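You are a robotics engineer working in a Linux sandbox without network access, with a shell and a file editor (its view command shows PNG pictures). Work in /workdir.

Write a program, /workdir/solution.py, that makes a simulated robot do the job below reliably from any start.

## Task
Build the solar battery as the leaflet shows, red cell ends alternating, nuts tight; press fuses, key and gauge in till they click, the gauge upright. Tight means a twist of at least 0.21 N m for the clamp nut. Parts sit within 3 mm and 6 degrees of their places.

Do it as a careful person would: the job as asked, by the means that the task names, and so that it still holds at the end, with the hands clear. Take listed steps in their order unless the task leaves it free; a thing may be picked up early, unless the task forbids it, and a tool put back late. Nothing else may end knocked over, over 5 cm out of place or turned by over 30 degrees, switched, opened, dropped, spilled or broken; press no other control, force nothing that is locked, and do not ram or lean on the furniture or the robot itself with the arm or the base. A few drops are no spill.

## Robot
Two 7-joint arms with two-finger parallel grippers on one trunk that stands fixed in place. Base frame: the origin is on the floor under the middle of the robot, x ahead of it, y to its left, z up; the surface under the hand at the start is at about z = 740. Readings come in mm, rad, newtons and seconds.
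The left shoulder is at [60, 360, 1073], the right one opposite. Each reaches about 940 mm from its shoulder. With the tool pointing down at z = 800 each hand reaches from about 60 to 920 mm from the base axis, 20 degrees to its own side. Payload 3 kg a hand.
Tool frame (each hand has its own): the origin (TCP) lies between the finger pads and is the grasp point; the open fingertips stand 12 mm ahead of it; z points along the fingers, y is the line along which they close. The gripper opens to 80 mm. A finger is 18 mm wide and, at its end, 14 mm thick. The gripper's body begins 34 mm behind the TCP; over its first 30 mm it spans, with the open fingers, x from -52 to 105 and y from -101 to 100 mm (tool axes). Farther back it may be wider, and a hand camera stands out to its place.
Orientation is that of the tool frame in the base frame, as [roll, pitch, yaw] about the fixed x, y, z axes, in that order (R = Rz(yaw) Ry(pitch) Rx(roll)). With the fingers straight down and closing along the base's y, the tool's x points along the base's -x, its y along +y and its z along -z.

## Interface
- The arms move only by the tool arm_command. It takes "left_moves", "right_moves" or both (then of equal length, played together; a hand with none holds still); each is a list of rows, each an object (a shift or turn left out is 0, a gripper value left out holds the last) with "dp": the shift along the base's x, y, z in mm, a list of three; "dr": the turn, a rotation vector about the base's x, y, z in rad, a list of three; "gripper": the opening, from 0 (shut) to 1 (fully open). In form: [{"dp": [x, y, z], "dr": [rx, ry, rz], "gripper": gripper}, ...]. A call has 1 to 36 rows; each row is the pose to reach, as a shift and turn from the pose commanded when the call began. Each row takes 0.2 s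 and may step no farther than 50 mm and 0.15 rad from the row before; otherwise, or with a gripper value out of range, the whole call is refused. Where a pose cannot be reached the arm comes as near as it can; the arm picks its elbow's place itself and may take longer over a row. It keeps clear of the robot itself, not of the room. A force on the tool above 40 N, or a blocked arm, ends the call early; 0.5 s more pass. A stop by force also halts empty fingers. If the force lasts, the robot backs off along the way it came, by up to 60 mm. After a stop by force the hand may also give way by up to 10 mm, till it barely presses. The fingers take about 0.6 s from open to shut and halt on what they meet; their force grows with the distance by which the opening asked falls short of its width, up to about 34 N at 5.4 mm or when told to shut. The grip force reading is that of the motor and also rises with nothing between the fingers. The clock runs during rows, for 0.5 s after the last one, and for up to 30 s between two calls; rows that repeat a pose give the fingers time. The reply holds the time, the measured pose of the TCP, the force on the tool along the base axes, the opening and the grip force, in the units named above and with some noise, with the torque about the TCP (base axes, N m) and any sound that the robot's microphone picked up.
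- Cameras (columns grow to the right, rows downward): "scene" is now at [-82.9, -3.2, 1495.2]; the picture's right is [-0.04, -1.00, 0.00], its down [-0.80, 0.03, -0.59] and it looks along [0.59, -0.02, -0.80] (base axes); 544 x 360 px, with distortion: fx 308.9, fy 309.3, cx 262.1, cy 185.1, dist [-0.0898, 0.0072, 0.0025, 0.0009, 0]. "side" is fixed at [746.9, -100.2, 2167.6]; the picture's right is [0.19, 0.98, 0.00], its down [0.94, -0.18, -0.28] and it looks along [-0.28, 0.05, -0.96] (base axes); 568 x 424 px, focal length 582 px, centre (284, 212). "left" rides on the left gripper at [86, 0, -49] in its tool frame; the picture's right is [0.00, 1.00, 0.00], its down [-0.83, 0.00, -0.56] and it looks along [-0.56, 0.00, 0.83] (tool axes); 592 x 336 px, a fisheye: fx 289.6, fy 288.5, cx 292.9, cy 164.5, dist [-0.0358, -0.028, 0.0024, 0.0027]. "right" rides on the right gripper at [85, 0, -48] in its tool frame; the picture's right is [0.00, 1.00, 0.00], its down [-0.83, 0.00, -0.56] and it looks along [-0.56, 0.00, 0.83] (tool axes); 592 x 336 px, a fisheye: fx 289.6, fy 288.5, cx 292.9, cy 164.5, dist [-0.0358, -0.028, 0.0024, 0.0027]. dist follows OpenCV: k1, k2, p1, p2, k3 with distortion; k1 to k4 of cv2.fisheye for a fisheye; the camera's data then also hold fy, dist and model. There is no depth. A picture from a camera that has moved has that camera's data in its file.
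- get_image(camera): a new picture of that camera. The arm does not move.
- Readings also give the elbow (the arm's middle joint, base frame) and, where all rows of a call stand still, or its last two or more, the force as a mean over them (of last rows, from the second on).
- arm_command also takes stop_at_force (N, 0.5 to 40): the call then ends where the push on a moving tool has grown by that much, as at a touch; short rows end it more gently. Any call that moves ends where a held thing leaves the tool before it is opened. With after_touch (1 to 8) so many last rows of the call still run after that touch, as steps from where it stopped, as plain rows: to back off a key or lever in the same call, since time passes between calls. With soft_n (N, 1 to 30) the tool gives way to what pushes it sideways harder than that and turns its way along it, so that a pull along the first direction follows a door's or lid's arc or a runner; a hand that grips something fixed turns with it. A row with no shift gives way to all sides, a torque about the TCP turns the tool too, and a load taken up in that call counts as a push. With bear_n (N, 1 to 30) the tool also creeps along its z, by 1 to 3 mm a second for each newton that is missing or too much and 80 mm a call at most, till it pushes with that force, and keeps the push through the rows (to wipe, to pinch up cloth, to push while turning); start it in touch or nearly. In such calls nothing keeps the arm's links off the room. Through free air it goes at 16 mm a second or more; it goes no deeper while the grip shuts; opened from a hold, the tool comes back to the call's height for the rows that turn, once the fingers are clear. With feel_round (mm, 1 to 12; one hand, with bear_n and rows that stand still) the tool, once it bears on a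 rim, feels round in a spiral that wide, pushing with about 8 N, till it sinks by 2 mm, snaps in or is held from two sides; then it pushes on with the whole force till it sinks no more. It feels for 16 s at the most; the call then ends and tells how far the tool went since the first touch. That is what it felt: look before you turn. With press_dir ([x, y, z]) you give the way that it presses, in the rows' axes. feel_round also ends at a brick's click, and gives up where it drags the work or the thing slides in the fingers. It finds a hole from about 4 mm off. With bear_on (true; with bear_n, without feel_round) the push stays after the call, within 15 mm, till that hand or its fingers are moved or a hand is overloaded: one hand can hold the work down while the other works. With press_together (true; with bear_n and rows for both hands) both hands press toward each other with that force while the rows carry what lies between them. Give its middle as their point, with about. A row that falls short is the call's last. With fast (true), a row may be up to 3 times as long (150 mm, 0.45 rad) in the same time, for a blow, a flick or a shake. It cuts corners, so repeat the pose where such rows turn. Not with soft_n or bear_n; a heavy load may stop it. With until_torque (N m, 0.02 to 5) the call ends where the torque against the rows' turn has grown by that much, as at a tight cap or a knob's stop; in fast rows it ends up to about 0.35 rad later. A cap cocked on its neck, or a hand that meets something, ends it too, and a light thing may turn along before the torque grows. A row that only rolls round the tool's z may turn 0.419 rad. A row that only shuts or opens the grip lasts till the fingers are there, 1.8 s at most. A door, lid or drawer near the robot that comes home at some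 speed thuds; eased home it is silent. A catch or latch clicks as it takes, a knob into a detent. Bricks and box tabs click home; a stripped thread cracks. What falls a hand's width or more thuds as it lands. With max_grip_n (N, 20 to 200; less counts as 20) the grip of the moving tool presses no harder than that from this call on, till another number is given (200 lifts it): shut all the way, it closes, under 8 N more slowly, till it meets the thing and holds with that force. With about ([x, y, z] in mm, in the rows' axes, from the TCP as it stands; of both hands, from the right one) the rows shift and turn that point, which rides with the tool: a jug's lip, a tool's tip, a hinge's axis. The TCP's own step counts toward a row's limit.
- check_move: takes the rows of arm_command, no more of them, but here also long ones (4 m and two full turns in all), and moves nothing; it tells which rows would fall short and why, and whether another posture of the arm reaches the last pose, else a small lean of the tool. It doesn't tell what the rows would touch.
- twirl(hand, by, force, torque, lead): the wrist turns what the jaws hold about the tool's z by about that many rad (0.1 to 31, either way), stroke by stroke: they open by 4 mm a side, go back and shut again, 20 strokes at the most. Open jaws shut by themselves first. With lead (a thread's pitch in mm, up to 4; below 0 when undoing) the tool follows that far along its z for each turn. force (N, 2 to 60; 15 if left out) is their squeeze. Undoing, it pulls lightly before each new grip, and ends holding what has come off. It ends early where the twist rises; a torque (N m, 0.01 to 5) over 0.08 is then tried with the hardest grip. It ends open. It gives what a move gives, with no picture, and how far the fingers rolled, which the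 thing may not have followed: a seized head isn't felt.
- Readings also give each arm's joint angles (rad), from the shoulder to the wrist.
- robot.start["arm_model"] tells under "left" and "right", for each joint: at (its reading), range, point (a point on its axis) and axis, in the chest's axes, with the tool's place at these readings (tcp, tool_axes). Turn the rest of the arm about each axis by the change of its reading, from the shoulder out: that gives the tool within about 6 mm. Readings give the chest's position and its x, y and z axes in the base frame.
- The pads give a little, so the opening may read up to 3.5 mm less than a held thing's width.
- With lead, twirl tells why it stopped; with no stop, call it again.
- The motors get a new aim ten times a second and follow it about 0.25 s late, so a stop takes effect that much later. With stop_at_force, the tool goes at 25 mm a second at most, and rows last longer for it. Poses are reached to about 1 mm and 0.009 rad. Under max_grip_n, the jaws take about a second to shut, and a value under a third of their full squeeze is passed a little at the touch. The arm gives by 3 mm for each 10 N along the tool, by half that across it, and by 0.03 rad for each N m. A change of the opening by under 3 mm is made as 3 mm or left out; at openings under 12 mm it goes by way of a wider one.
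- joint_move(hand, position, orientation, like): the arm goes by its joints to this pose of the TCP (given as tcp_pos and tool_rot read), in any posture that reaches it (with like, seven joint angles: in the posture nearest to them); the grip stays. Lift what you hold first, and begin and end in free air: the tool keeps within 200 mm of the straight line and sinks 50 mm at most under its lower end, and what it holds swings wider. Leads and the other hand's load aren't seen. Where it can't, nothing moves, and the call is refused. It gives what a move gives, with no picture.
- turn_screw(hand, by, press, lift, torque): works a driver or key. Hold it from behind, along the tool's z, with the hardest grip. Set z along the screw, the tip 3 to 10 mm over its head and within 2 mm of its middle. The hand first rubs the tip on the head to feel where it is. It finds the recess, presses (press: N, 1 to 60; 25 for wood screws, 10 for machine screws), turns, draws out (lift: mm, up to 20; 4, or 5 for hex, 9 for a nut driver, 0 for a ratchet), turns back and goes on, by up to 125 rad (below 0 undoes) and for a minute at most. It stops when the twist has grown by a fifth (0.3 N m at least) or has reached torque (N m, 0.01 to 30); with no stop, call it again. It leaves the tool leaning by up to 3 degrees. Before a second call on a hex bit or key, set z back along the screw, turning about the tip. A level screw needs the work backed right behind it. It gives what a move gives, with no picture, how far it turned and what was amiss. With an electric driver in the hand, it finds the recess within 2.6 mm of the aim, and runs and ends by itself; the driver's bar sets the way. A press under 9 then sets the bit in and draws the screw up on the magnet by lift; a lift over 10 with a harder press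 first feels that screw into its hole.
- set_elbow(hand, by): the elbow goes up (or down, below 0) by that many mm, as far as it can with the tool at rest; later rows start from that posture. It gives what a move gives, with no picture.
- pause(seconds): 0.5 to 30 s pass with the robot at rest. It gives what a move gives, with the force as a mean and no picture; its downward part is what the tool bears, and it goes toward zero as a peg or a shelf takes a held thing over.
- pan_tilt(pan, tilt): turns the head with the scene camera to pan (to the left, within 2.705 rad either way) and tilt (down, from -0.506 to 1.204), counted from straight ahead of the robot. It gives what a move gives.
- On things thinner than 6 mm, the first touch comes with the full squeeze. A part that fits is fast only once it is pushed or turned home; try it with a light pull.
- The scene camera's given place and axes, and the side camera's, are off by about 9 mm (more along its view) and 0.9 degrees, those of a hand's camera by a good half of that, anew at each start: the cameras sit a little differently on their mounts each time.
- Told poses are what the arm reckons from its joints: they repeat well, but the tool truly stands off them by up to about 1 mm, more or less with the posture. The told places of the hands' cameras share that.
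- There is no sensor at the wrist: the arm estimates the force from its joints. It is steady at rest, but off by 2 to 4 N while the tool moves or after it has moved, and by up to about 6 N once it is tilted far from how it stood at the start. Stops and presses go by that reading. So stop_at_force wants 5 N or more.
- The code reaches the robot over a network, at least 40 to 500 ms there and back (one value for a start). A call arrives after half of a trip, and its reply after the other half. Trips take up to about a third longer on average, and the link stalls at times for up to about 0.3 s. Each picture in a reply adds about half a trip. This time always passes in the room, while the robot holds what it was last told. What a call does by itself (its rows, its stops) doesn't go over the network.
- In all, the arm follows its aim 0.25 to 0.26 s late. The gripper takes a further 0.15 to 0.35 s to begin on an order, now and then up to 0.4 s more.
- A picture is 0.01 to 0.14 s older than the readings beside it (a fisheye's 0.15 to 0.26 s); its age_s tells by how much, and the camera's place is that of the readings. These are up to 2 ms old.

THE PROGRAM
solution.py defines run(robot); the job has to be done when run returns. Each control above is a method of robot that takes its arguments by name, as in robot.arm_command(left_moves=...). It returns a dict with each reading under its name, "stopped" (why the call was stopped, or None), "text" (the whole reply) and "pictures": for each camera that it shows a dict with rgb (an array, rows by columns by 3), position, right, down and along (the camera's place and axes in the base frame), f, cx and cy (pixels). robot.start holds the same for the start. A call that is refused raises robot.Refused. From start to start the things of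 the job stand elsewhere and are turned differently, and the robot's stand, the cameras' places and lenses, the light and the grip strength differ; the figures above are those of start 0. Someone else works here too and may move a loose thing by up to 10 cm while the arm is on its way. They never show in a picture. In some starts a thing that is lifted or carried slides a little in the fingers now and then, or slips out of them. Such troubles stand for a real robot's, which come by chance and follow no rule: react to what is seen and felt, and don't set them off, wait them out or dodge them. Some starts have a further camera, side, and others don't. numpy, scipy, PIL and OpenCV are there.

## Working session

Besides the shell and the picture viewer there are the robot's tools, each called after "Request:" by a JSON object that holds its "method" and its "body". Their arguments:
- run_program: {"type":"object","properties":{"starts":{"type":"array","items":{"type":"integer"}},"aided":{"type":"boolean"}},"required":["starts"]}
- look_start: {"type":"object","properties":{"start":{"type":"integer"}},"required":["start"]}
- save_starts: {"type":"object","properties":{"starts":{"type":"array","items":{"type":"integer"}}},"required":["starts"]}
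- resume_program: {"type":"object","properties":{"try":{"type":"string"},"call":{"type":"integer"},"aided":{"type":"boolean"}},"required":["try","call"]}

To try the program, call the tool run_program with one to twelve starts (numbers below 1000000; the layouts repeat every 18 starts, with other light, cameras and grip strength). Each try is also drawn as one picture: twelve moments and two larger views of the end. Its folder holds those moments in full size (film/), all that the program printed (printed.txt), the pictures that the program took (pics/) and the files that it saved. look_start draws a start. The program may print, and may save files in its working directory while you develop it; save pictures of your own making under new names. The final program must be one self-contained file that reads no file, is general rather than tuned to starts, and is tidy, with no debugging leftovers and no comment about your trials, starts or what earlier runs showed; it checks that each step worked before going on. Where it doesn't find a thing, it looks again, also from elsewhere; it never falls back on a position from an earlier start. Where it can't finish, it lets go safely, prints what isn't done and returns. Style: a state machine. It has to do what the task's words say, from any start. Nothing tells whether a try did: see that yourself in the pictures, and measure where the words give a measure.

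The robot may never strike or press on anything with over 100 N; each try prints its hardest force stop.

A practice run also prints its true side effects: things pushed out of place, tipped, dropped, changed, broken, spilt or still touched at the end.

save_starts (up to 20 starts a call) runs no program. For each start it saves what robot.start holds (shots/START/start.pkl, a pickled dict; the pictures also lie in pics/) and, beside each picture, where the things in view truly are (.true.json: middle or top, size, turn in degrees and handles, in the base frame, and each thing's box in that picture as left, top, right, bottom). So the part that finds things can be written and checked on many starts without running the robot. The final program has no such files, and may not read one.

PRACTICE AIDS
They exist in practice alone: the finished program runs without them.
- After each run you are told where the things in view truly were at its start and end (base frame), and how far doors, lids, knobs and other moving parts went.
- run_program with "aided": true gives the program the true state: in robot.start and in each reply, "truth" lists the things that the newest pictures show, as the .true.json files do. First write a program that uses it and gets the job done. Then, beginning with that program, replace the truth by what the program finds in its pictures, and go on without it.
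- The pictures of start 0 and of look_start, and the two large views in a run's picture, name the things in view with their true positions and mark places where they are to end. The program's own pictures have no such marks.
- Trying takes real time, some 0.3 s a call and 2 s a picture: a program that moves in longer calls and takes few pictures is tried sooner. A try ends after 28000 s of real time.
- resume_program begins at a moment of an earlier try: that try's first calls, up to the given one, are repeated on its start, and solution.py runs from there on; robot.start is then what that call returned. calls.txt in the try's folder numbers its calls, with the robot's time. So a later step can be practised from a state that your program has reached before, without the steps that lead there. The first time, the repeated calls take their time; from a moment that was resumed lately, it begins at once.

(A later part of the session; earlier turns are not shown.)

Request:
{"method": "run_program", "body": {"starts": [145,125,139,150,143,144,152,120,124,101,146,141]}}

```text
start 145: the program ran to its end; ended at 1775 s after 751 calls; force stops 0; side effects: none; picture: runs/045_start145/film.png
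truly, at the start (base frame, mm): battery cell middle [580.0, 462.0, 798.0], turned -173.0 degrees; battery cell middle [707.0, 40.0, 798.0], turned 35.0 degrees; battery cell middle [603.0, 231.0, 798.0], turned 110.0 degrees; battery cell middle [692.0, 377.0, 798.0], turned 169.0 degrees; insulating plate middle [492.0, 329.0, 782.0], turned -99.0 degrees; copper link middle [463.0, -299.0, 749.0], turned -16.0 degrees; insulating plate middle [485.0, 285.0, 782.0], turned -99.0 degrees; copper link middle [487.0, -216.0, 749.0], turned 105.0 degrees; insulating plate middle [478.0, 240.0, 782.0], turned -99.0 degrees; copper link middle [801.0, -392.0, 749.0], turned -69.0 degrees; red terminal middle [441.0, -174.0, 761.0], turned 112.0 degrees; black terminal middle [710.0, -196.0, 761.0], turned -13.0 degrees; pressure plate middle [410.0, 54.0, 746.0], turned 88.0 degrees; clamp nut middle [651.0, -493.0, 748.0], turned -6.0 degrees; clamp nut middle [389.0, -209.0, 748.0], turned -116.0 degrees; red fuse middle [492.0, -478.0, 744.0], turned -127.0 degrees
truly, at the end (base frame, mm): battery cell middle [620.0, 66.0, 806.0], turned -90.0 degrees; battery cell middle [620.0, -66.0, 806.0], turned 90.0 degrees; battery cell middle [620.0, 22.0, 806.0], turned 90.0 degrees; battery cell middle [620.0, -21.0, 806.0], turned -90.0 degrees; insulating plate middle [620.0, 0.0, 785.0], turned -90.0 degrees; copper link middle [606.0, 1.0, 865.0], turned 90.0 degrees; insulating plate middle [619.0, -44.0, 785.0], turned -90.0 degrees; copper link middle [636.0, 45.0, 865.0], turned 90.0 degrees; insulating plate middle [620.0, 44.0, 785.0], turned 90.0 degrees; copper link middle [636.0, -43.0, 865.0], turned -90.0 degrees; red terminal middle [606.0, 66.0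, 877.0], turned 112.0 degrees; black terminal middle [606.0, -66.0, 877.0], turned -13.0 degrees; pressure plate middle [620.0, 0.0, 881.0], turned -90.0 degrees; clamp nut middle [620.0, -110.0, 896.0], turned -36.0 degrees; clamp nut middle [620.0, 110.0, 896.0], turned -146.0 degrees; red fuse middle [540.0, 97.0, 777.0], turned 90.0 degrees
yellow fuse: the yellow fuse is not where it was
yellow fuse: the right arm was stopped: stopped in row 4 (right hand): the held thing left the tool; the commanded pose is now the measured one
yellow fuse: the yellow fuse is not where it was
yellow fuse: the yellow fuse is not where it was
yellow fuse: the yellow fuse is not where it was
the battery is built
calls 751 cpu 133 done 20 troubles [('yellow fuse', 5)]

start 125: the program ran to its end; ended at 1436 s after 601 calls; force stops 0; side effects: none; picture: runs/045_start125/film.png
truly, at the start (base frame, mm): battery cell middle [566.0, 475.0, 798.0], turned 120.0 degrees; battery cell middle [501.0, 214.0, 798.0], turned 93.0 degrees; battery cell middle [655.0, 265.0, 798.0], turned -125.0 degrees; battery cell middle [529.0, 406.0, 798.0], turned -172.0 degrees; insulating plate middle [358.0, 291.0, 782.0], turned -68.0 degrees; copper link middle [324.0, -292.0, 749.0], turned 98.0 degrees; insulating plate middle [375.0, 249.0, 782.0], turned -68.0 degrees; copper link middle [623.0, 51.0, 749.0], turned -131.0 degrees; insulating plate middle [393.0, 207.0, 782.0], turned -68.0 degrees; copper link middle [632.0, -211.0, 749.0], turned 98.0 degrees; red terminal middle [281.0, -158.0, 761.0], turned -139.0 degrees; black terminal middle [409.0, -364.0, 761.0], turned -15.0 degrees; pressure plate middle [305.0, 8.0, 746.0], turned -84.0 degrees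; clamp nut middle [450.0, -448.0, 748.0], turned -8.0 degrees; clamp nut middle [627.0, -338.0, 748.0], turned 158.0 degrees; red fuse middle [318.0, -393.0, 744.0], turned -119.0 degrees
truly, at the end (base frame, mm): battery cell middle [520.0, -22.0, 806.0], turned -90.0 degrees; battery cell middle [521.0, -67.0, 806.0], turned 90.0 degrees; battery cell middle [520.0, 66.0, 806.0], turned -90.0 degrees; battery cell middle [520.0, 22.0, 806.0], turned 90.0 degrees; insulating plate middle [520.0, 0.0, 785.0], turned -90.0 degrees; copper link middle [505.0, 1.0, 865.0], turned 90.0 degrees; insulating plate middle [521.0, 44.0, 785.0], turned -89.0 degrees; copper link middle [536.0, 43.0, 865.0], turned -90.0 degrees; insulating plate middle [521.0, -44.0, 785.0], turned -90.0 degrees; copper link middle [535.0, -44.0, 865.0], turned 90.0 degrees; red terminal middle [506.0, 66.0, 877.0], turned -79.0 degrees; black terminal middle [506.0, -66.0, 877.0], turned -14.0 degrees; pressure plate middle [520.0, 0.0, 881.0], turned -90.0 degrees; clamp nut middle [520.0, -110.0, 896.0], turned -2.0 degrees; clamp nut middle [520.0, 110.0, 896.0], turned 135.0 degrees; red fuse middle [440.0, 97.0, 777.0], turned 90.0 degrees
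the battery is built
calls 601 cpu 99 done 20 troubles []

start 139: the program ran to its end; ended at 1539 s after 664 calls; force stops 0; side effects: none; picture: runs/045_start139/film.png
truly, at the start (base frame, mm): battery cell middle [560.0, 222.0, 798.0], turned 113.0 degrees; battery cell middle [376.0, 405.0, 798.0], turned 155.0 degrees; battery cell middle [501.0, 355.0, 798.0], turned 25.0 degrees; battery cell middle [643.0, 363.0, 798.0], turned 105.0 degrees; insulating plate middle [347.0, 311.0, 782.0], turned -66.0 degrees; copper link middle [328.0, -323.0, 749.0], turned -110.0 degrees; insulating plate middle [365.0, 270.0, 782.0], turned -66.0 degrees; copper link middle [267.0, -163.0, 749.0], turned 90.0 degrees; insulating plate middle [384.0, 229.0, 782.0], turned -66.0 degrees; copper link middle [357.0, -234.0, 749.0], turned 62.0 degrees; red terminal middle [695.0, -294.0, 761.0], turned -21.0 degrees; black terminal middle [489.0, -287.0, 761.0], turned 34.0 degrees; pressure plate middle [314.0, 17.0, 746.0], turned -81.0 degrees; clamp nut middle [759.0, -190.0, 748.0], turned -68.0 degrees; clamp nut middle [342.0, -400.0, 748.0], turned 93.0 degrees; red fuse middle [477.0, -186.0, 744.0], turned 90.0 degrees
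truly, at the end (base frame, mm): battery cell middle [519.0, 22.0, 806.0], turned 90.0 degrees; battery cell middle [519.0, -67.0, 806.0], turned 90.0 degrees; battery cell middle [520.0, 67.0, 806.0], turned -90.0 degrees; battery cell middle [520.0, -22.0, 806.0], turned -90.0 degrees; insulating plate middle [520.0, -44.0, 785.0], turned -90.0 degrees; copper link middle [535.0, -44.0, 865.0], turned -90.0 degrees; insulating plate middle [519.0, 0.0, 785.0], turned -90.0 degrees; copper link middle [535.0, 44.0, 865.0], turned 90.0 degrees; insulating plate middle [520.0, 44.0, 785.0], turned -90.0 degrees; copper link middle [505.0, 0.0, 865.0], turned 90.0 degrees; red terminal middle [506.0, 66.0, 877.0], turned -21.0 degrees; black terminal middle [505.0, -67.0, 877.0], turned 34.0 degrees; pressure plate middle [520.0, -1.0, 881.0], turned -90.0 degrees; clamp nut middle [520.0, 110.0, 896.0], turned -95.0 degrees; clamp nut middle [520.0, -110.0, 896.0], turned 66.0 degrees; red fuse middle [440.0, 97.0, 777.0], turned -90.0 degrees
nut: the nut is not where it was
the battery is built
calls 664 cpu 112 done 20 troubles [('nut', 1)]

start 150: the program ran to its end; ended at 1748 s after 681 calls; force stops 0; side effects: none; picture: runs/045_start150/film.png
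truly, at the start (base frame, mm): battery cell middle [651.0, 71.0, 798.0], turned -156.0 degrees; battery cell middle [437.0, 364.0, 798.0], turned 81.0 degrees; battery cell middle [405.0, 275.0, 798.0], turned 102.0 degrees; battery cell middle [623.0, 389.0, 798.0], turned 168.0 degrees; insulating plate middle [606.0, 290.0, 782.0], turned -112.0 degrees; copper link middle [354.0, -357.0, 749.0], turned 179.0 degrees; insulating plate middle [589.0, 248.0, 782.0], turned -112.0 degrees; copper link middle [523.0, -262.0, 749.0], turned 23.0 degrees; insulating plate middle [572.0, 207.0, 782.0], turned -112.0 degrees; copper link middle [792.0, -249.0, 749.0], turned -177.0 degrees; red terminal middle [580.0, -417.0, 761.0], turned 65.0 degrees; black terminal middle [456.0, -358.0, 761.0], turned -145.0 degrees; pressure plate middle [388.0, 42.0, 746.0], turned -95.0 degrees; clamp nut middle [372.0, -300.0, 748.0], turned 51.0 degrees; clamp nut middle [714.0, -432.0, 748.0], turned -66.0 degrees; red fuse middle [522.0, -355.0, 744.0], turned 69.0 degrees
truly, at the end (base frame, mm): battery cell middle [570.0, 66.0, 806.0], turned -90.0 degrees; battery cell middle [569.0, -22.0, 806.0], turned -90.0 degrees; battery cell middle [571.0, 22.0, 806.0], turned 90.0 degrees; battery cell middle [569.0, -67.0, 806.0], turned 90.0 degrees; insulating plate middle [569.0, -44.0, 785.0], turned 90.0 degrees; copper link middle [556.0, -1.0, 865.0], turned -90.0 degrees; insulating plate middle [569.0, 0.0, 785.0], turned -90.0 degrees; copper link middle [586.0, 44.0, 865.0], turned 90.0 degrees; insulating plate middle [570.0, 44.0, 785.0], turned -90.0 degrees; copper link middle [584.0, -44.0, 865.0], turned -90.0 degrees; red terminal middle [555.0, 67.0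, 877.0], turned 65.0 degrees; black terminal middle [555.0, -66.0, 877.0], turned -146.0 degrees; pressure plate middle [570.0, 0.0, 881.0], turned -91.0 degrees; clamp nut middle [570.0, -110.0, 896.0], turned 23.0 degrees; clamp nut middle [570.0, 110.0, 896.0], turned -94.0 degrees; red fuse middle [490.0, 98.0, 777.0], turned -90.0 degrees
yellow fuse: the yellow fuse is not where it was
cell: the left arm was stopped: stopped in row 4 (left hand): the held thing left the tool; the commanded pose is now the measured one
the battery is built
calls 681 cpu 128 done 20 troubles [('yellow fuse', 1), ('cell', 1)]

start 143: the program ran to its end; ended at 1693 s after 699 calls; force stops 0; side effects: none; picture: runs/045_start143/film.png
truly, at the start (base frame, mm): battery cell middle [566.0, 475.0, 798.0], turned 120.0 degrees; battery cell middle [501.0, 214.0, 798.0], turned 93.0 degrees; battery cell middle [655.0, 265.0, 798.0], turned -125.0 degrees; battery cell middle [529.0, 406.0, 798.0], turned -172.0 degrees; insulating plate middle [358.0, 291.0, 782.0], turned -68.0 degrees; copper link middle [324.0, -292.0, 749.0], turned 98.0 degrees; insulating plate middle [375.0, 249.0, 782.0], turned -68.0 degrees; copper link middle [623.0, 51.0, 749.0], turned -131.0 degrees; insulating plate middle [393.0, 207.0, 782.0], turned -68.0 degrees; copper link middle [632.0, -211.0, 749.0], turned 98.0 degrees; red terminal middle [281.0, -158.0, 761.0], turned -139.0 degrees; black terminal middle [409.0, -364.0, 761.0], turned -15.0 degrees; pressure plate middle [305.0, 8.0, 746.0], turned -84.0 degrees; clamp nut middle [450.0, -448.0, 748.0], turned -8.0 degrees; clamp nut middle [627.0, -338.0, 748.0], turned 158.0 degrees; red fuse middle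 [318.0, -393.0, 744.0], turned -119.0 degrees
truly, at the end (base frame, mm): battery cell middle [520.0, -67.0, 806.0], turned 90.0 degrees; battery cell middle [519.0, -22.0, 806.0], turned -90.0 degrees; battery cell middle [520.0, 66.0, 806.0], turned -90.0 degrees; battery cell middle [520.0, 22.0, 806.0], turned 90.0 degrees; insulating plate middle [519.0, -44.0, 785.0], turned 90.0 degrees; copper link middle [505.0, 1.0, 865.0], turned 90.0 degrees; insulating plate middle [520.0, 43.0, 785.0], turned -90.0 degrees; copper link middle [536.0, 43.0, 865.0], turned -90.0 degrees; insulating plate middle [519.0, 0.0, 785.0], turned -89.0 degrees; copper link middle [535.0, -44.0, 865.0], turned 90.0 degrees; red terminal middle [506.0, 65.0, 877.0], turned -79.0 degrees; black terminal middle [506.0, -67.0, 877.0], turned -15.0 degrees; pressure plate middle [520.0, 0.0, 881.0], turned -90.0 degrees; clamp nut middle [520.0, -110.0, 896.0], turned -49.0 degrees; clamp nut middle [520.0, 110.0, 896.0], turned 129.0 degrees; red fuse middle [440.0, 97.0, 777.0], turned 90.0 degrees
key: the left arm was stopped: stopped in row 10 (left hand): the held thing left the tool; the commanded pose is now the measured one
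insulating plate: the left arm was stopped: stopped in row 4 (left hand): the held thing left the tool; the commanded pose is now the measured one
cell: the left arm was stopped: stopped in row 9 (left hand): the held thing left the tool; the commanded pose is now the measured one
pressure plate: the pressure plate is not where it was
the battery is built
calls 699 cpu 131 done 20 troubles [('key', 1), ('insulating plate', 1), ('cell', 1), ('pressure plate', 1)]

start 144: the program ran to its end; ended at 1570 s after 694 calls; force stops 0; side effects: none; picture: runs/045_start144/film.png
truly, at the start (base frame, mm): battery cell middle [319.0, 203.0, 798.0], turned -23.0 degrees; battery cell middle [402.0, 362.0, 798.0], turned 139.0 degrees; battery cell middle [584.0, 258.0, 798.0], turned 74.0 degrees; battery cell middle [509.0, 181.0, 798.0], turned -58.0 degrees; insulating plate middle [417.0, 275.0, 782.0], turned -92.0 degrees; copper link middle [606.0, -7.0, 749.0], turned -133.0 degrees; insulating plate middle [415.0, 230.0, 782.0], turned -92.0 degrees; copper link middle [283.0, 52.0, 749.0], turned 96.0 degrees; insulating plate middle [413.0, 185.0, 782.0], turned -92.0 degrees; copper link middle [462.0, -184.0, 749.0], turned -8.0 degrees; red terminal middle [440.0, -258.0, 761.0], turned -73.0 degrees; black terminal middle [418.0, -328.0, 761.0], turned -132.0 degrees; pressure plate middle [342.0, 13.0, 746.0], turned -91.0 degrees; clamp nut middle [458.0, -466.0, 748.0], turned 126.0 degrees; clamp nut middle [684.0, -277.0, 748.0], turned -178.0 degrees; red fuse middle [583.0, -472.0, 744.0], turned 82.0 degrees
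truly, at the end (base frame, mm): battery cell middle [519.0, 21.0, 806.0], turned 90.0 degrees; battery cell middle [520.0, -23.0, 806.0], turned -90.0 degrees; battery cell middle [520.0, 66.0, 806.0], turned -90.0 degrees; battery cell middle [520.0, -67.0, 806.0], turned 90.0 degrees; insulating plate middle [520.0, 43.0, 785.0], turned -90.0 degrees; copper link middle [535.0, 43.0, 865.0], turned -90.0 degrees; insulating plate middle [520.0, 0.0, 785.0], turned 90.0 degrees; copper link middle [506.0, 0.0, 865.0], turned 90.0 degrees; insulating plate middle [519.0, -44.0, 785.0], turned 89.0 degrees; copper link middle [536.0, -44.0, 865.0], turned -90.0 degrees; red terminal middle [505.0, 66.0, 877.0], turned -74.0 degrees; black terminal middle [506.0, -67.0, 877.0], turned -132.0 degrees; pressure plate middle [519.0, -1.0, 881.0], turned -90.0 degrees; clamp nut middle [520.0, 110.0, 896.0], turned 96.0 degrees; clamp nut middle [519.0, -110.0, 896.0], turned 151.0 degrees; red fuse middle [440.0, 98.0, 777.0], turned 90.0 degrees
yellow fuse: the yellow fuse is not where it was
insulating plate: the left arm was stopped: stopped in row 16 (left hand): the held thing left the tool; the commanded pose is now the measured one
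cell: the left arm was stopped: stopped in row 6 (left hand): the held thing left the tool; the commanded pose is now the measured one
the battery is built
calls 694 cpu 132 done 20 troubles [('yellow fuse', 1), ('insulating plate', 1), ('cell', 1)]

start 152: the program ran to its end; ended at 1397 s after 632 calls; force stops 0; side effects: none; picture: runs/045_start152/film.png
truly, at the start (base frame, mm): battery cell middle [679.0, 59.0, 798.0], turned -175.0 degrees; battery cell middle [552.0, 315.0, 798.0], turned 86.0 degrees; battery cell middle [326.0, 391.0, 798.0], turned 67.0 degrees; battery cell middle [638.0, 536.0, 798.0], turned -97.0 degrees; insulating plate middle [416.0, 481.0, 782.0], turned -80.0 degrees; copper link middle [431.0, -67.0, 749.0], turned -107.0 degrees; insulating plate middle [424.0, 437.0, 782.0], turned -80.0 degrees; copper link middle [759.0, -161.0, 749.0], turned 126.0 degrees; insulating plate middle [432.0, 393.0, 782.0], turned -80.0 degrees; copper link middle [388.0, -284.0, 749.0], turned -132.0 degrees; red terminal middle [386.0, -30.0, 761.0], turned 26.0 degrees; black terminal middle [402.0, -212.0, 761.0], turned -10.0 degrees; pressure plate middle [345.0, 186.0, 746.0], turned -93.0 degrees; clamp nut middle [336.0, -33.0, 748.0], turned -94.0 degrees; clamp nut middle [434.0, -359.0, 748.0], turned 120.0 degrees; red fuse middle [449.0, -289.0, 744.0], turned -96.0 degrees
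truly, at the end (base frame, mm): battery cell middle [569.0, 173.0, 806.0], turned 90.0 degrees; battery cell middle [569.0, 129.0, 806.0], turned -90.0 degrees; battery cell middle [570.0, 84.0, 806.0], turned 90.0 degrees; battery cell middle [570.0, 216.0, 806.0], turned -90.0 degrees; insulating plate middle [570.0, 194.0, 785.0], turned -90.0 degrees; copper link middle [585.0, 194.0, 865.0], turned -90.0 degrees; insulating plate middle [570.0, 150.0, 785.0], turned 90.0 degrees; copper link middle [585.0, 107.0, 865.0], turned 90.0 degrees; insulating plate middle [570.0, 106.0, 785.0], turned 90.0 degrees; copper link middle [555.0, 151.0, 865.0], turned -90.0 degrees; red terminal middle [555.0, 216.0, 877.0], turned 26.0 degrees; black terminal middle [556.0, 84.0, 877.0], turned -16.0 degrees; pressure plate middle [570.0, 150.0, 881.0], turned -90.0 degrees; clamp nut middle [570.0, 260.0, 896.0], turned -123.0 degrees; clamp nut middle [570.0, 40.0, 896.0], turned 79.0 degrees; red fuse middle [490.0, 248.0, 777.0], turned 90.0 degrees
black terminal: the left arm was stopped: stopped in row 8 (left hand): the held thing left the tool; the commanded pose is now the measured one
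the battery is built
calls 632 cpu 114 done 20 troubles [('black terminal', 1)]

start 120: the program ran to its end; ended at 1430 s after 675 calls; force stops 0; side effects: none; picture: runs/045_start120/film.png
truly, at the start (base frame, mm): battery cell middle [634.0, 369.0, 798.0], turned -160.0 degrees; battery cell middle [376.0, 146.0, 798.0], turned 0.0 degrees; battery cell middle [609.0, 156.0, 798.0], turned 7.0 degrees; battery cell middle [614.0, 239.0, 798.0], turned 59.0 degrees; insulating plate middle [467.0, 228.0, 782.0], turned -61.0 degrees; copper link middle [461.0, -295.0, 749.0], turned -97.0 degrees; insulating plate middle [488.0, 189.0, 782.0], turned -61.0 degrees; copper link middle [755.0, -41.0, 749.0], turned 78.0 degrees; insulating plate middle [510.0, 149.0, 782.0], turned -61.0 degrees; copper link middle [531.0, -228.0, 749.0], turned 29.0 degrees; red terminal middle [530.0, -276.0, 761.0], turned -95.0 degrees; black terminal middle [509.0, -508.0, 761.0], turned -67.0 degrees; pressure plate middle [415.0, -89.0, 746.0], turned 83.0 degrees; clamp nut middle [615.0, -461.0, 748.0], turned 99.0 degrees; clamp nut middle [426.0, -439.0, 748.0], turned 164.0 degrees; red fuse middle [518.0, -344.0, 744.0], turned -113.0 degrees
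truly, at the end (base frame, mm): battery cell middle [619.0, -73.0, 806.0], turned -90.0 degrees; battery cell middle [619.0, -29.0, 806.0], turned 90.0 degrees; battery cell middle [619.0, -117.0, 806.0], turned 90.0 degrees; battery cell middle [620.0, 16.0, 806.0], turned -90.0 degrees; insulating plate middle [620.0, -94.0, 785.0], turned -91.0 degrees; copper link middle [605.0, -51.0, 865.0], turned -90.0 degrees; insulating plate middle [619.0, -7.0, 785.0], turned -90.0 degrees; copper link middle [635.0, -94.0, 865.0], turned 90.0 degrees; insulating plate middle [619.0, -50.0, 785.0], turned -90.0 degrees; copper link middle [635.0, -6.0, 865.0], turned 90.0 degrees; red terminal middle [606.0, 16.0, 877.0], turned -96.0 degrees; black terminal middle [605.0, -117.0, 877.0], turned -58.0 degrees; pressure plate middle [620.0, -52.0, 881.0], turned -91.0 degrees; clamp nut middle [620.0, 59.0, 896.0], turned 65.0 degrees; clamp nut middle [619.0, -161.0, 896.0], turned 132.0 degrees; red fuse middle [540.0, 47.0, 777.0], turned 90.0 degrees
red fuse: the red fuse is not where it was
cell: the left arm was stopped: stopped in row 6 (left hand): the held thing left the tool; the commanded pose is now the measured one
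the battery is built
calls 675 cpu 131 done 20 troubles [('red fuse', 1), ('cell', 1)]

start 124: the program ran to its end; ended at 1613 s after 621 calls; force stops 0; side effects: none; picture: runs/045_start124/film.png
truly, at the start (base frame, mm): battery cell middle [856.0, 448.0, 798.0], turned 18.0 degrees; battery cell middle [661.0, 461.0, 798.0], turned 147.0 degrees; battery cell middle [674.0, 237.0, 798.0], turned -100.0 degrees; battery cell middle [690.0, 313.0, 798.0], turned 166.0 degrees; insulating plate middle [566.0, 349.0, 782.0], turned -94.0 degrees; copper link middle [510.0, -416.0, 749.0], turned 25.0 degrees; insulating plate middle [562.0, 304.0, 782.0], turned -94.0 degrees; copper link middle [587.0, -319.0, 749.0], turned 142.0 degrees; insulating plate middle [559.0, 259.0, 782.0], turned -94.0 degrees; copper link middle [495.0, -220.0, 749.0], turned 64.0 degrees; red terminal middle [760.0, -145.0, 761.0], turned 36.0 degrees; black terminal middle [635.0, -146.0, 761.0], turned -51.0 degrees; pressure plate middle [463.0, 317.0, 746.0], turned -85.0 degrees; clamp nut middle [684.0, -407.0, 748.0], turned 31.0 degrees; clamp nut middle [507.0, -344.0, 748.0], turned -51.0 degrees; red fuse middle [763.0, -20.0, 744.0], turned -48.0 degrees
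truly, at the end (base frame, mm): battery cell middle [670.0, 28.0, 806.0], turned -90.0 degrees; battery cell middle [670.0, 73.0, 806.0], turned 90.0 degrees; battery cell middle [669.0, -16.0, 806.0], turned 90.0 degrees; battery cell middle [671.0, 117.0, 806.0], turned -90.0 degrees; insulating plate middle [670.0, 50.0, 785.0], turned -90.0 degrees; copper link middle [685.0, 6.0, 865.0], turned 90.0 degrees; insulating plate middle [670.0, 94.0, 785.0], turned -90.0 degrees; copper link middle [686.0, 95.0, 865.0], turned -91.0 degrees; insulating plate middle [670.0, 6.0, 785.0], turned -90.0 degrees; copper link middle [655.0, 51.0, 865.0], turned 89.0 degrees; red terminal middle [656.0, 116.0, 877.0], turned 36.0 degrees; black terminal middle [655.0, -16.0, 877.0], turned -37.0 degrees; pressure plate middle [670.0, 49.0, 881.0], turned -90.0 degrees; clamp nut middle [670.0, -60.0, 896.0], turned 17.0 degrees; clamp nut middle [670.0, 160.0, 896.0], turned -82.0 degrees; red fuse middle [590.0, 149.0, 777.0], turned -90.0 degrees
cell: the left arm was stopped: stopped in row 6 (left hand): the held thing left the tool; the commanded pose is now the measured one
the battery is built
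calls 621 cpu 123 done 20 troubles [('cell', 1)]

start 101: the program ran to its end; ended at 1769 s after 752 calls; force stops 0; side effects: none; picture: runs/045_start101/film.png
truly, at the start (base frame, mm): battery cell middle [627.0, 479.0, 798.0], turned -175.0 degrees; battery cell middle [369.0, 360.0, 798.0], turned 148.0 degrees; battery cell middle [445.0, 627.0, 798.0], turned 154.0 degrees; battery cell middle [614.0, 328.0, 798.0], turned 85.0 degrees; insulating plate middle [463.0, 523.0, 782.0], turned -90.0 degrees; copper link middle [337.0, -48.0, 749.0], turned 18.0 degrees; insulating plate middle [463.0, 478.0, 782.0], turned -90.0 degrees; copper link middle [452.0, -186.0, 749.0], turned -44.0 degrees; insulating plate middle [463.0, 433.0, 782.0], turned -90.0 degrees; copper link middle [269.0, -251.0, 749.0], turned -90.0 degrees; red terminal middle [434.0, -26.0, 761.0], turned -93.0 degrees; black terminal middle [424.0, -121.0, 761.0], turned -151.0 degrees; pressure plate middle [342.0, 128.0, 746.0], turned 92.0 degrees; clamp nut middle [509.0, -292.0, 748.0], turned -163.0 degrees; clamp nut middle [572.0, -281.0, 748.0], turned -43.0 degrees; red fuse middle [342.0, -124.0, 744.0], turned 176.0 degrees
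truly, at the end (base frame, mm): battery cell middle [520.0, 127.0, 806.0], turned -91.0 degrees; battery cell middle [519.0, 83.0, 806.0], turned 89.0 degrees; battery cell middle [520.0, 171.0, 806.0], turned 89.0 degrees; battery cell middle [520.0, 215.0, 806.0], turned -90.0 degrees; insulating plate middle [520.0, 193.0, 785.0], turned -90.0 degrees; copper link middle [535.0, 193.0, 865.0], turned 89.0 degrees; insulating plate middle [519.0, 149.0, 785.0], turned -91.0 degrees; copper link middle [505.0, 148.0, 865.0], turned -91.0 degrees; insulating plate middle [518.0, 105.0, 785.0], turned -91.0 degrees; copper link middle [534.0, 104.0, 865.0], turned -91.0 degrees; red terminal middle [506.0, 215.0, 877.0], turned -94.0 degrees; black terminal middle [505.0, 82.0, 877.0], turned -152.0 degrees; pressure plate middle [519.0, 149.0, 881.0], turned -90.0 degrees; clamp nut middle [518.0, 39.0, 896.0], turned 173.0 degrees; clamp nut middle [520.0, 259.0, 896.0], turned -71.0 degrees; red fuse middle [440.0, 248.0, 777.0], turned -90.0 degrees
key: the left arm was stopped: stopped in row 8 (left hand): the held thing left the tool; the commanded pose is now the measured one
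pressure plate: the pressure plate is not where it was
pressure plate: it does not go in
the battery is built
calls 752 cpu 131 done 20 troubles [('key', 1), ('pressure plate', 2)]

start 146: the program ran to its end; ended at 1560 s after 650 calls; force stops 0; side effects: none; picture: runs/045_start146/film.png
truly, at the start (base frame, mm): battery cell middle [639.0, 82.0, 798.0], turned -1.0 degrees; battery cell middle [574.0, 182.0, 798.0], turned -26.0 degrees; battery cell middle [440.0, 351.0, 798.0], turned 146.0 degrees; battery cell middle [735.0, 227.0, 798.0], turned -138.0 degrees; insulating plate middle [352.0, 229.0, 782.0], turned -79.0 degrees; copper link middle [430.0, -448.0, 749.0], turned -174.0 degrees; insulating plate middle [361.0, 185.0, 782.0], turned -79.0 degrees; copper link middle [527.0, -235.0, 749.0], turned -87.0 degrees; insulating plate middle [369.0, 140.0, 782.0], turned -79.0 degrees; copper link middle [451.0, -242.0, 749.0], turned -136.0 degrees; red terminal middle [479.0, -322.0, 761.0], turned 85.0 degrees; black terminal middle [322.0, -272.0, 761.0], turned -145.0 degrees; pressure plate middle [371.0, -43.0, 746.0], turned -97.0 degrees; clamp nut middle [367.0, -201.0, 748.0], turned 0.0 degrees; clamp nut middle [373.0, -286.0, 748.0], turned -170.0 degrees; red fuse middle [327.0, -126.0, 751.0], turned -97.0 degrees
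truly, at the end (base frame, mm): battery cell middle [570.0, -116.0, 806.0], turned 89.0 degrees; battery cell middle [569.0, 16.0, 806.0], turned -90.0 degrees; battery cell middle [569.0, -28.0, 806.0], turned 90.0 degrees; battery cell middle [570.0, -72.0, 806.0], turned -90.0 degrees; insulating plate middle [570.0, -95.0, 785.0], turned 90.0 degrees; copper link middle [586.0, -94.0, 865.0], turned -90.0 degrees; insulating plate middle [570.0, -51.0, 785.0], turned -90.0 degrees; copper link middle [585.0, -6.0, 865.0], turned -90.0 degrees; insulating plate middle [570.0, -7.0, 785.0], turned -90.0 degrees; copper link middle [555.0, -50.0, 865.0], turned -90.0 degrees; red terminal middle [555.0, 16.0, 877.0], turned 84.0 degrees; black terminal middle [556.0, -116.0, 877.0], turned -25.0 degrees; pressure plate middle [570.0, -51.0, 881.0], turned -90.0 degrees; clamp nut middle [570.0, 59.0, 896.0], turned -27.0 degrees; clamp nut middle [570.0, -161.0, 896.0], turned -14.0 degrees; red fuse middle [490.0, 47.0, 777.0], turned 91.0 degrees
the battery is built
calls 650 cpu 123 done 20 troubles []

start 141: the program ran to its end; ended at 1406 s after 669 calls; force stops 0; side effects: none; picture: runs/045_start141/film.png
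truly, at the start (base frame, mm): battery cell middle [461.0, 344.0, 798.0], turned 41.0 degrees; battery cell middle [413.0, 424.0, 798.0], turned 171.0 degrees; battery cell middle [650.0, 230.0, 798.0], turned -85.0 degrees; battery cell middle [573.0, 309.0, 798.0], turned -166.0 degrees; insulating plate middle [460.0, 215.0, 782.0], turned -84.0 degrees; copper link middle [308.0, -16.0, 749.0], turned -174.0 degrees; insulating plate middle [465.0, 171.0, 782.0], turned -84.0 degrees; copper link middle [609.0, -84.0, 749.0], turned 51.0 degrees; insulating plate middle [470.0, 126.0, 782.0], turned -84.0 degrees; copper link middle [677.0, -479.0, 749.0], turned 4.0 degrees; red terminal middle [279.0, -96.0, 761.0], turned -47.0 degrees; black terminal middle [335.0, -243.0, 761.0], turned 141.0 degrees; pressure plate middle [294.0, 180.0, 746.0], turned -80.0 degrees; clamp nut middle [334.0, -469.0, 748.0], turned 127.0 degrees; clamp nut middle [631.0, -212.0, 748.0], turned -143.0 degrees; red fuse middle [411.0, -264.0, 744.0], turned 47.0 degrees
truly, at the end (base frame, mm): battery cell middle [519.0, -116.0, 806.0], turned 90.0 degrees; battery cell middle [519.0, -27.0, 806.0], turned 90.0 degrees; battery cell middle [519.0, -72.0, 806.0], turned -90.0 degrees; battery cell middle [520.0, 16.0, 806.0], turned -90.0 degrees; insulating plate middle [519.0, -50.0, 785.0], turned -90.0 degrees; copper link middle [533.0, -6.0, 865.0], turned -91.0 degrees; insulating plate middle [520.0, -6.0, 785.0], turned -90.0 degrees; copper link middle [533.0, -95.0, 865.0], turned 90.0 degrees; insulating plate middle [519.0, -94.0, 785.0], turned -90.0 degrees; copper link middle [504.0, -49.0, 865.0], turned 90.0 degrees; red terminal middle [505.0, 16.0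, 877.0], turned -47.0 degrees; black terminal middle [504.0, -115.0, 877.0], turned -159.0 degrees; pressure plate middle [520.0, -49.0, 881.0], turned -90.0 degrees; clamp nut middle [519.0, -160.0, 896.0], turned 98.0 degrees; clamp nut middle [520.0, 60.0, 896.0], turned -170.0 degrees; red fuse middle [440.0, 48.0, 777.0], turned -90.0 degrees
the battery is built
calls 669 cpu 115 done 20 troubles []
```

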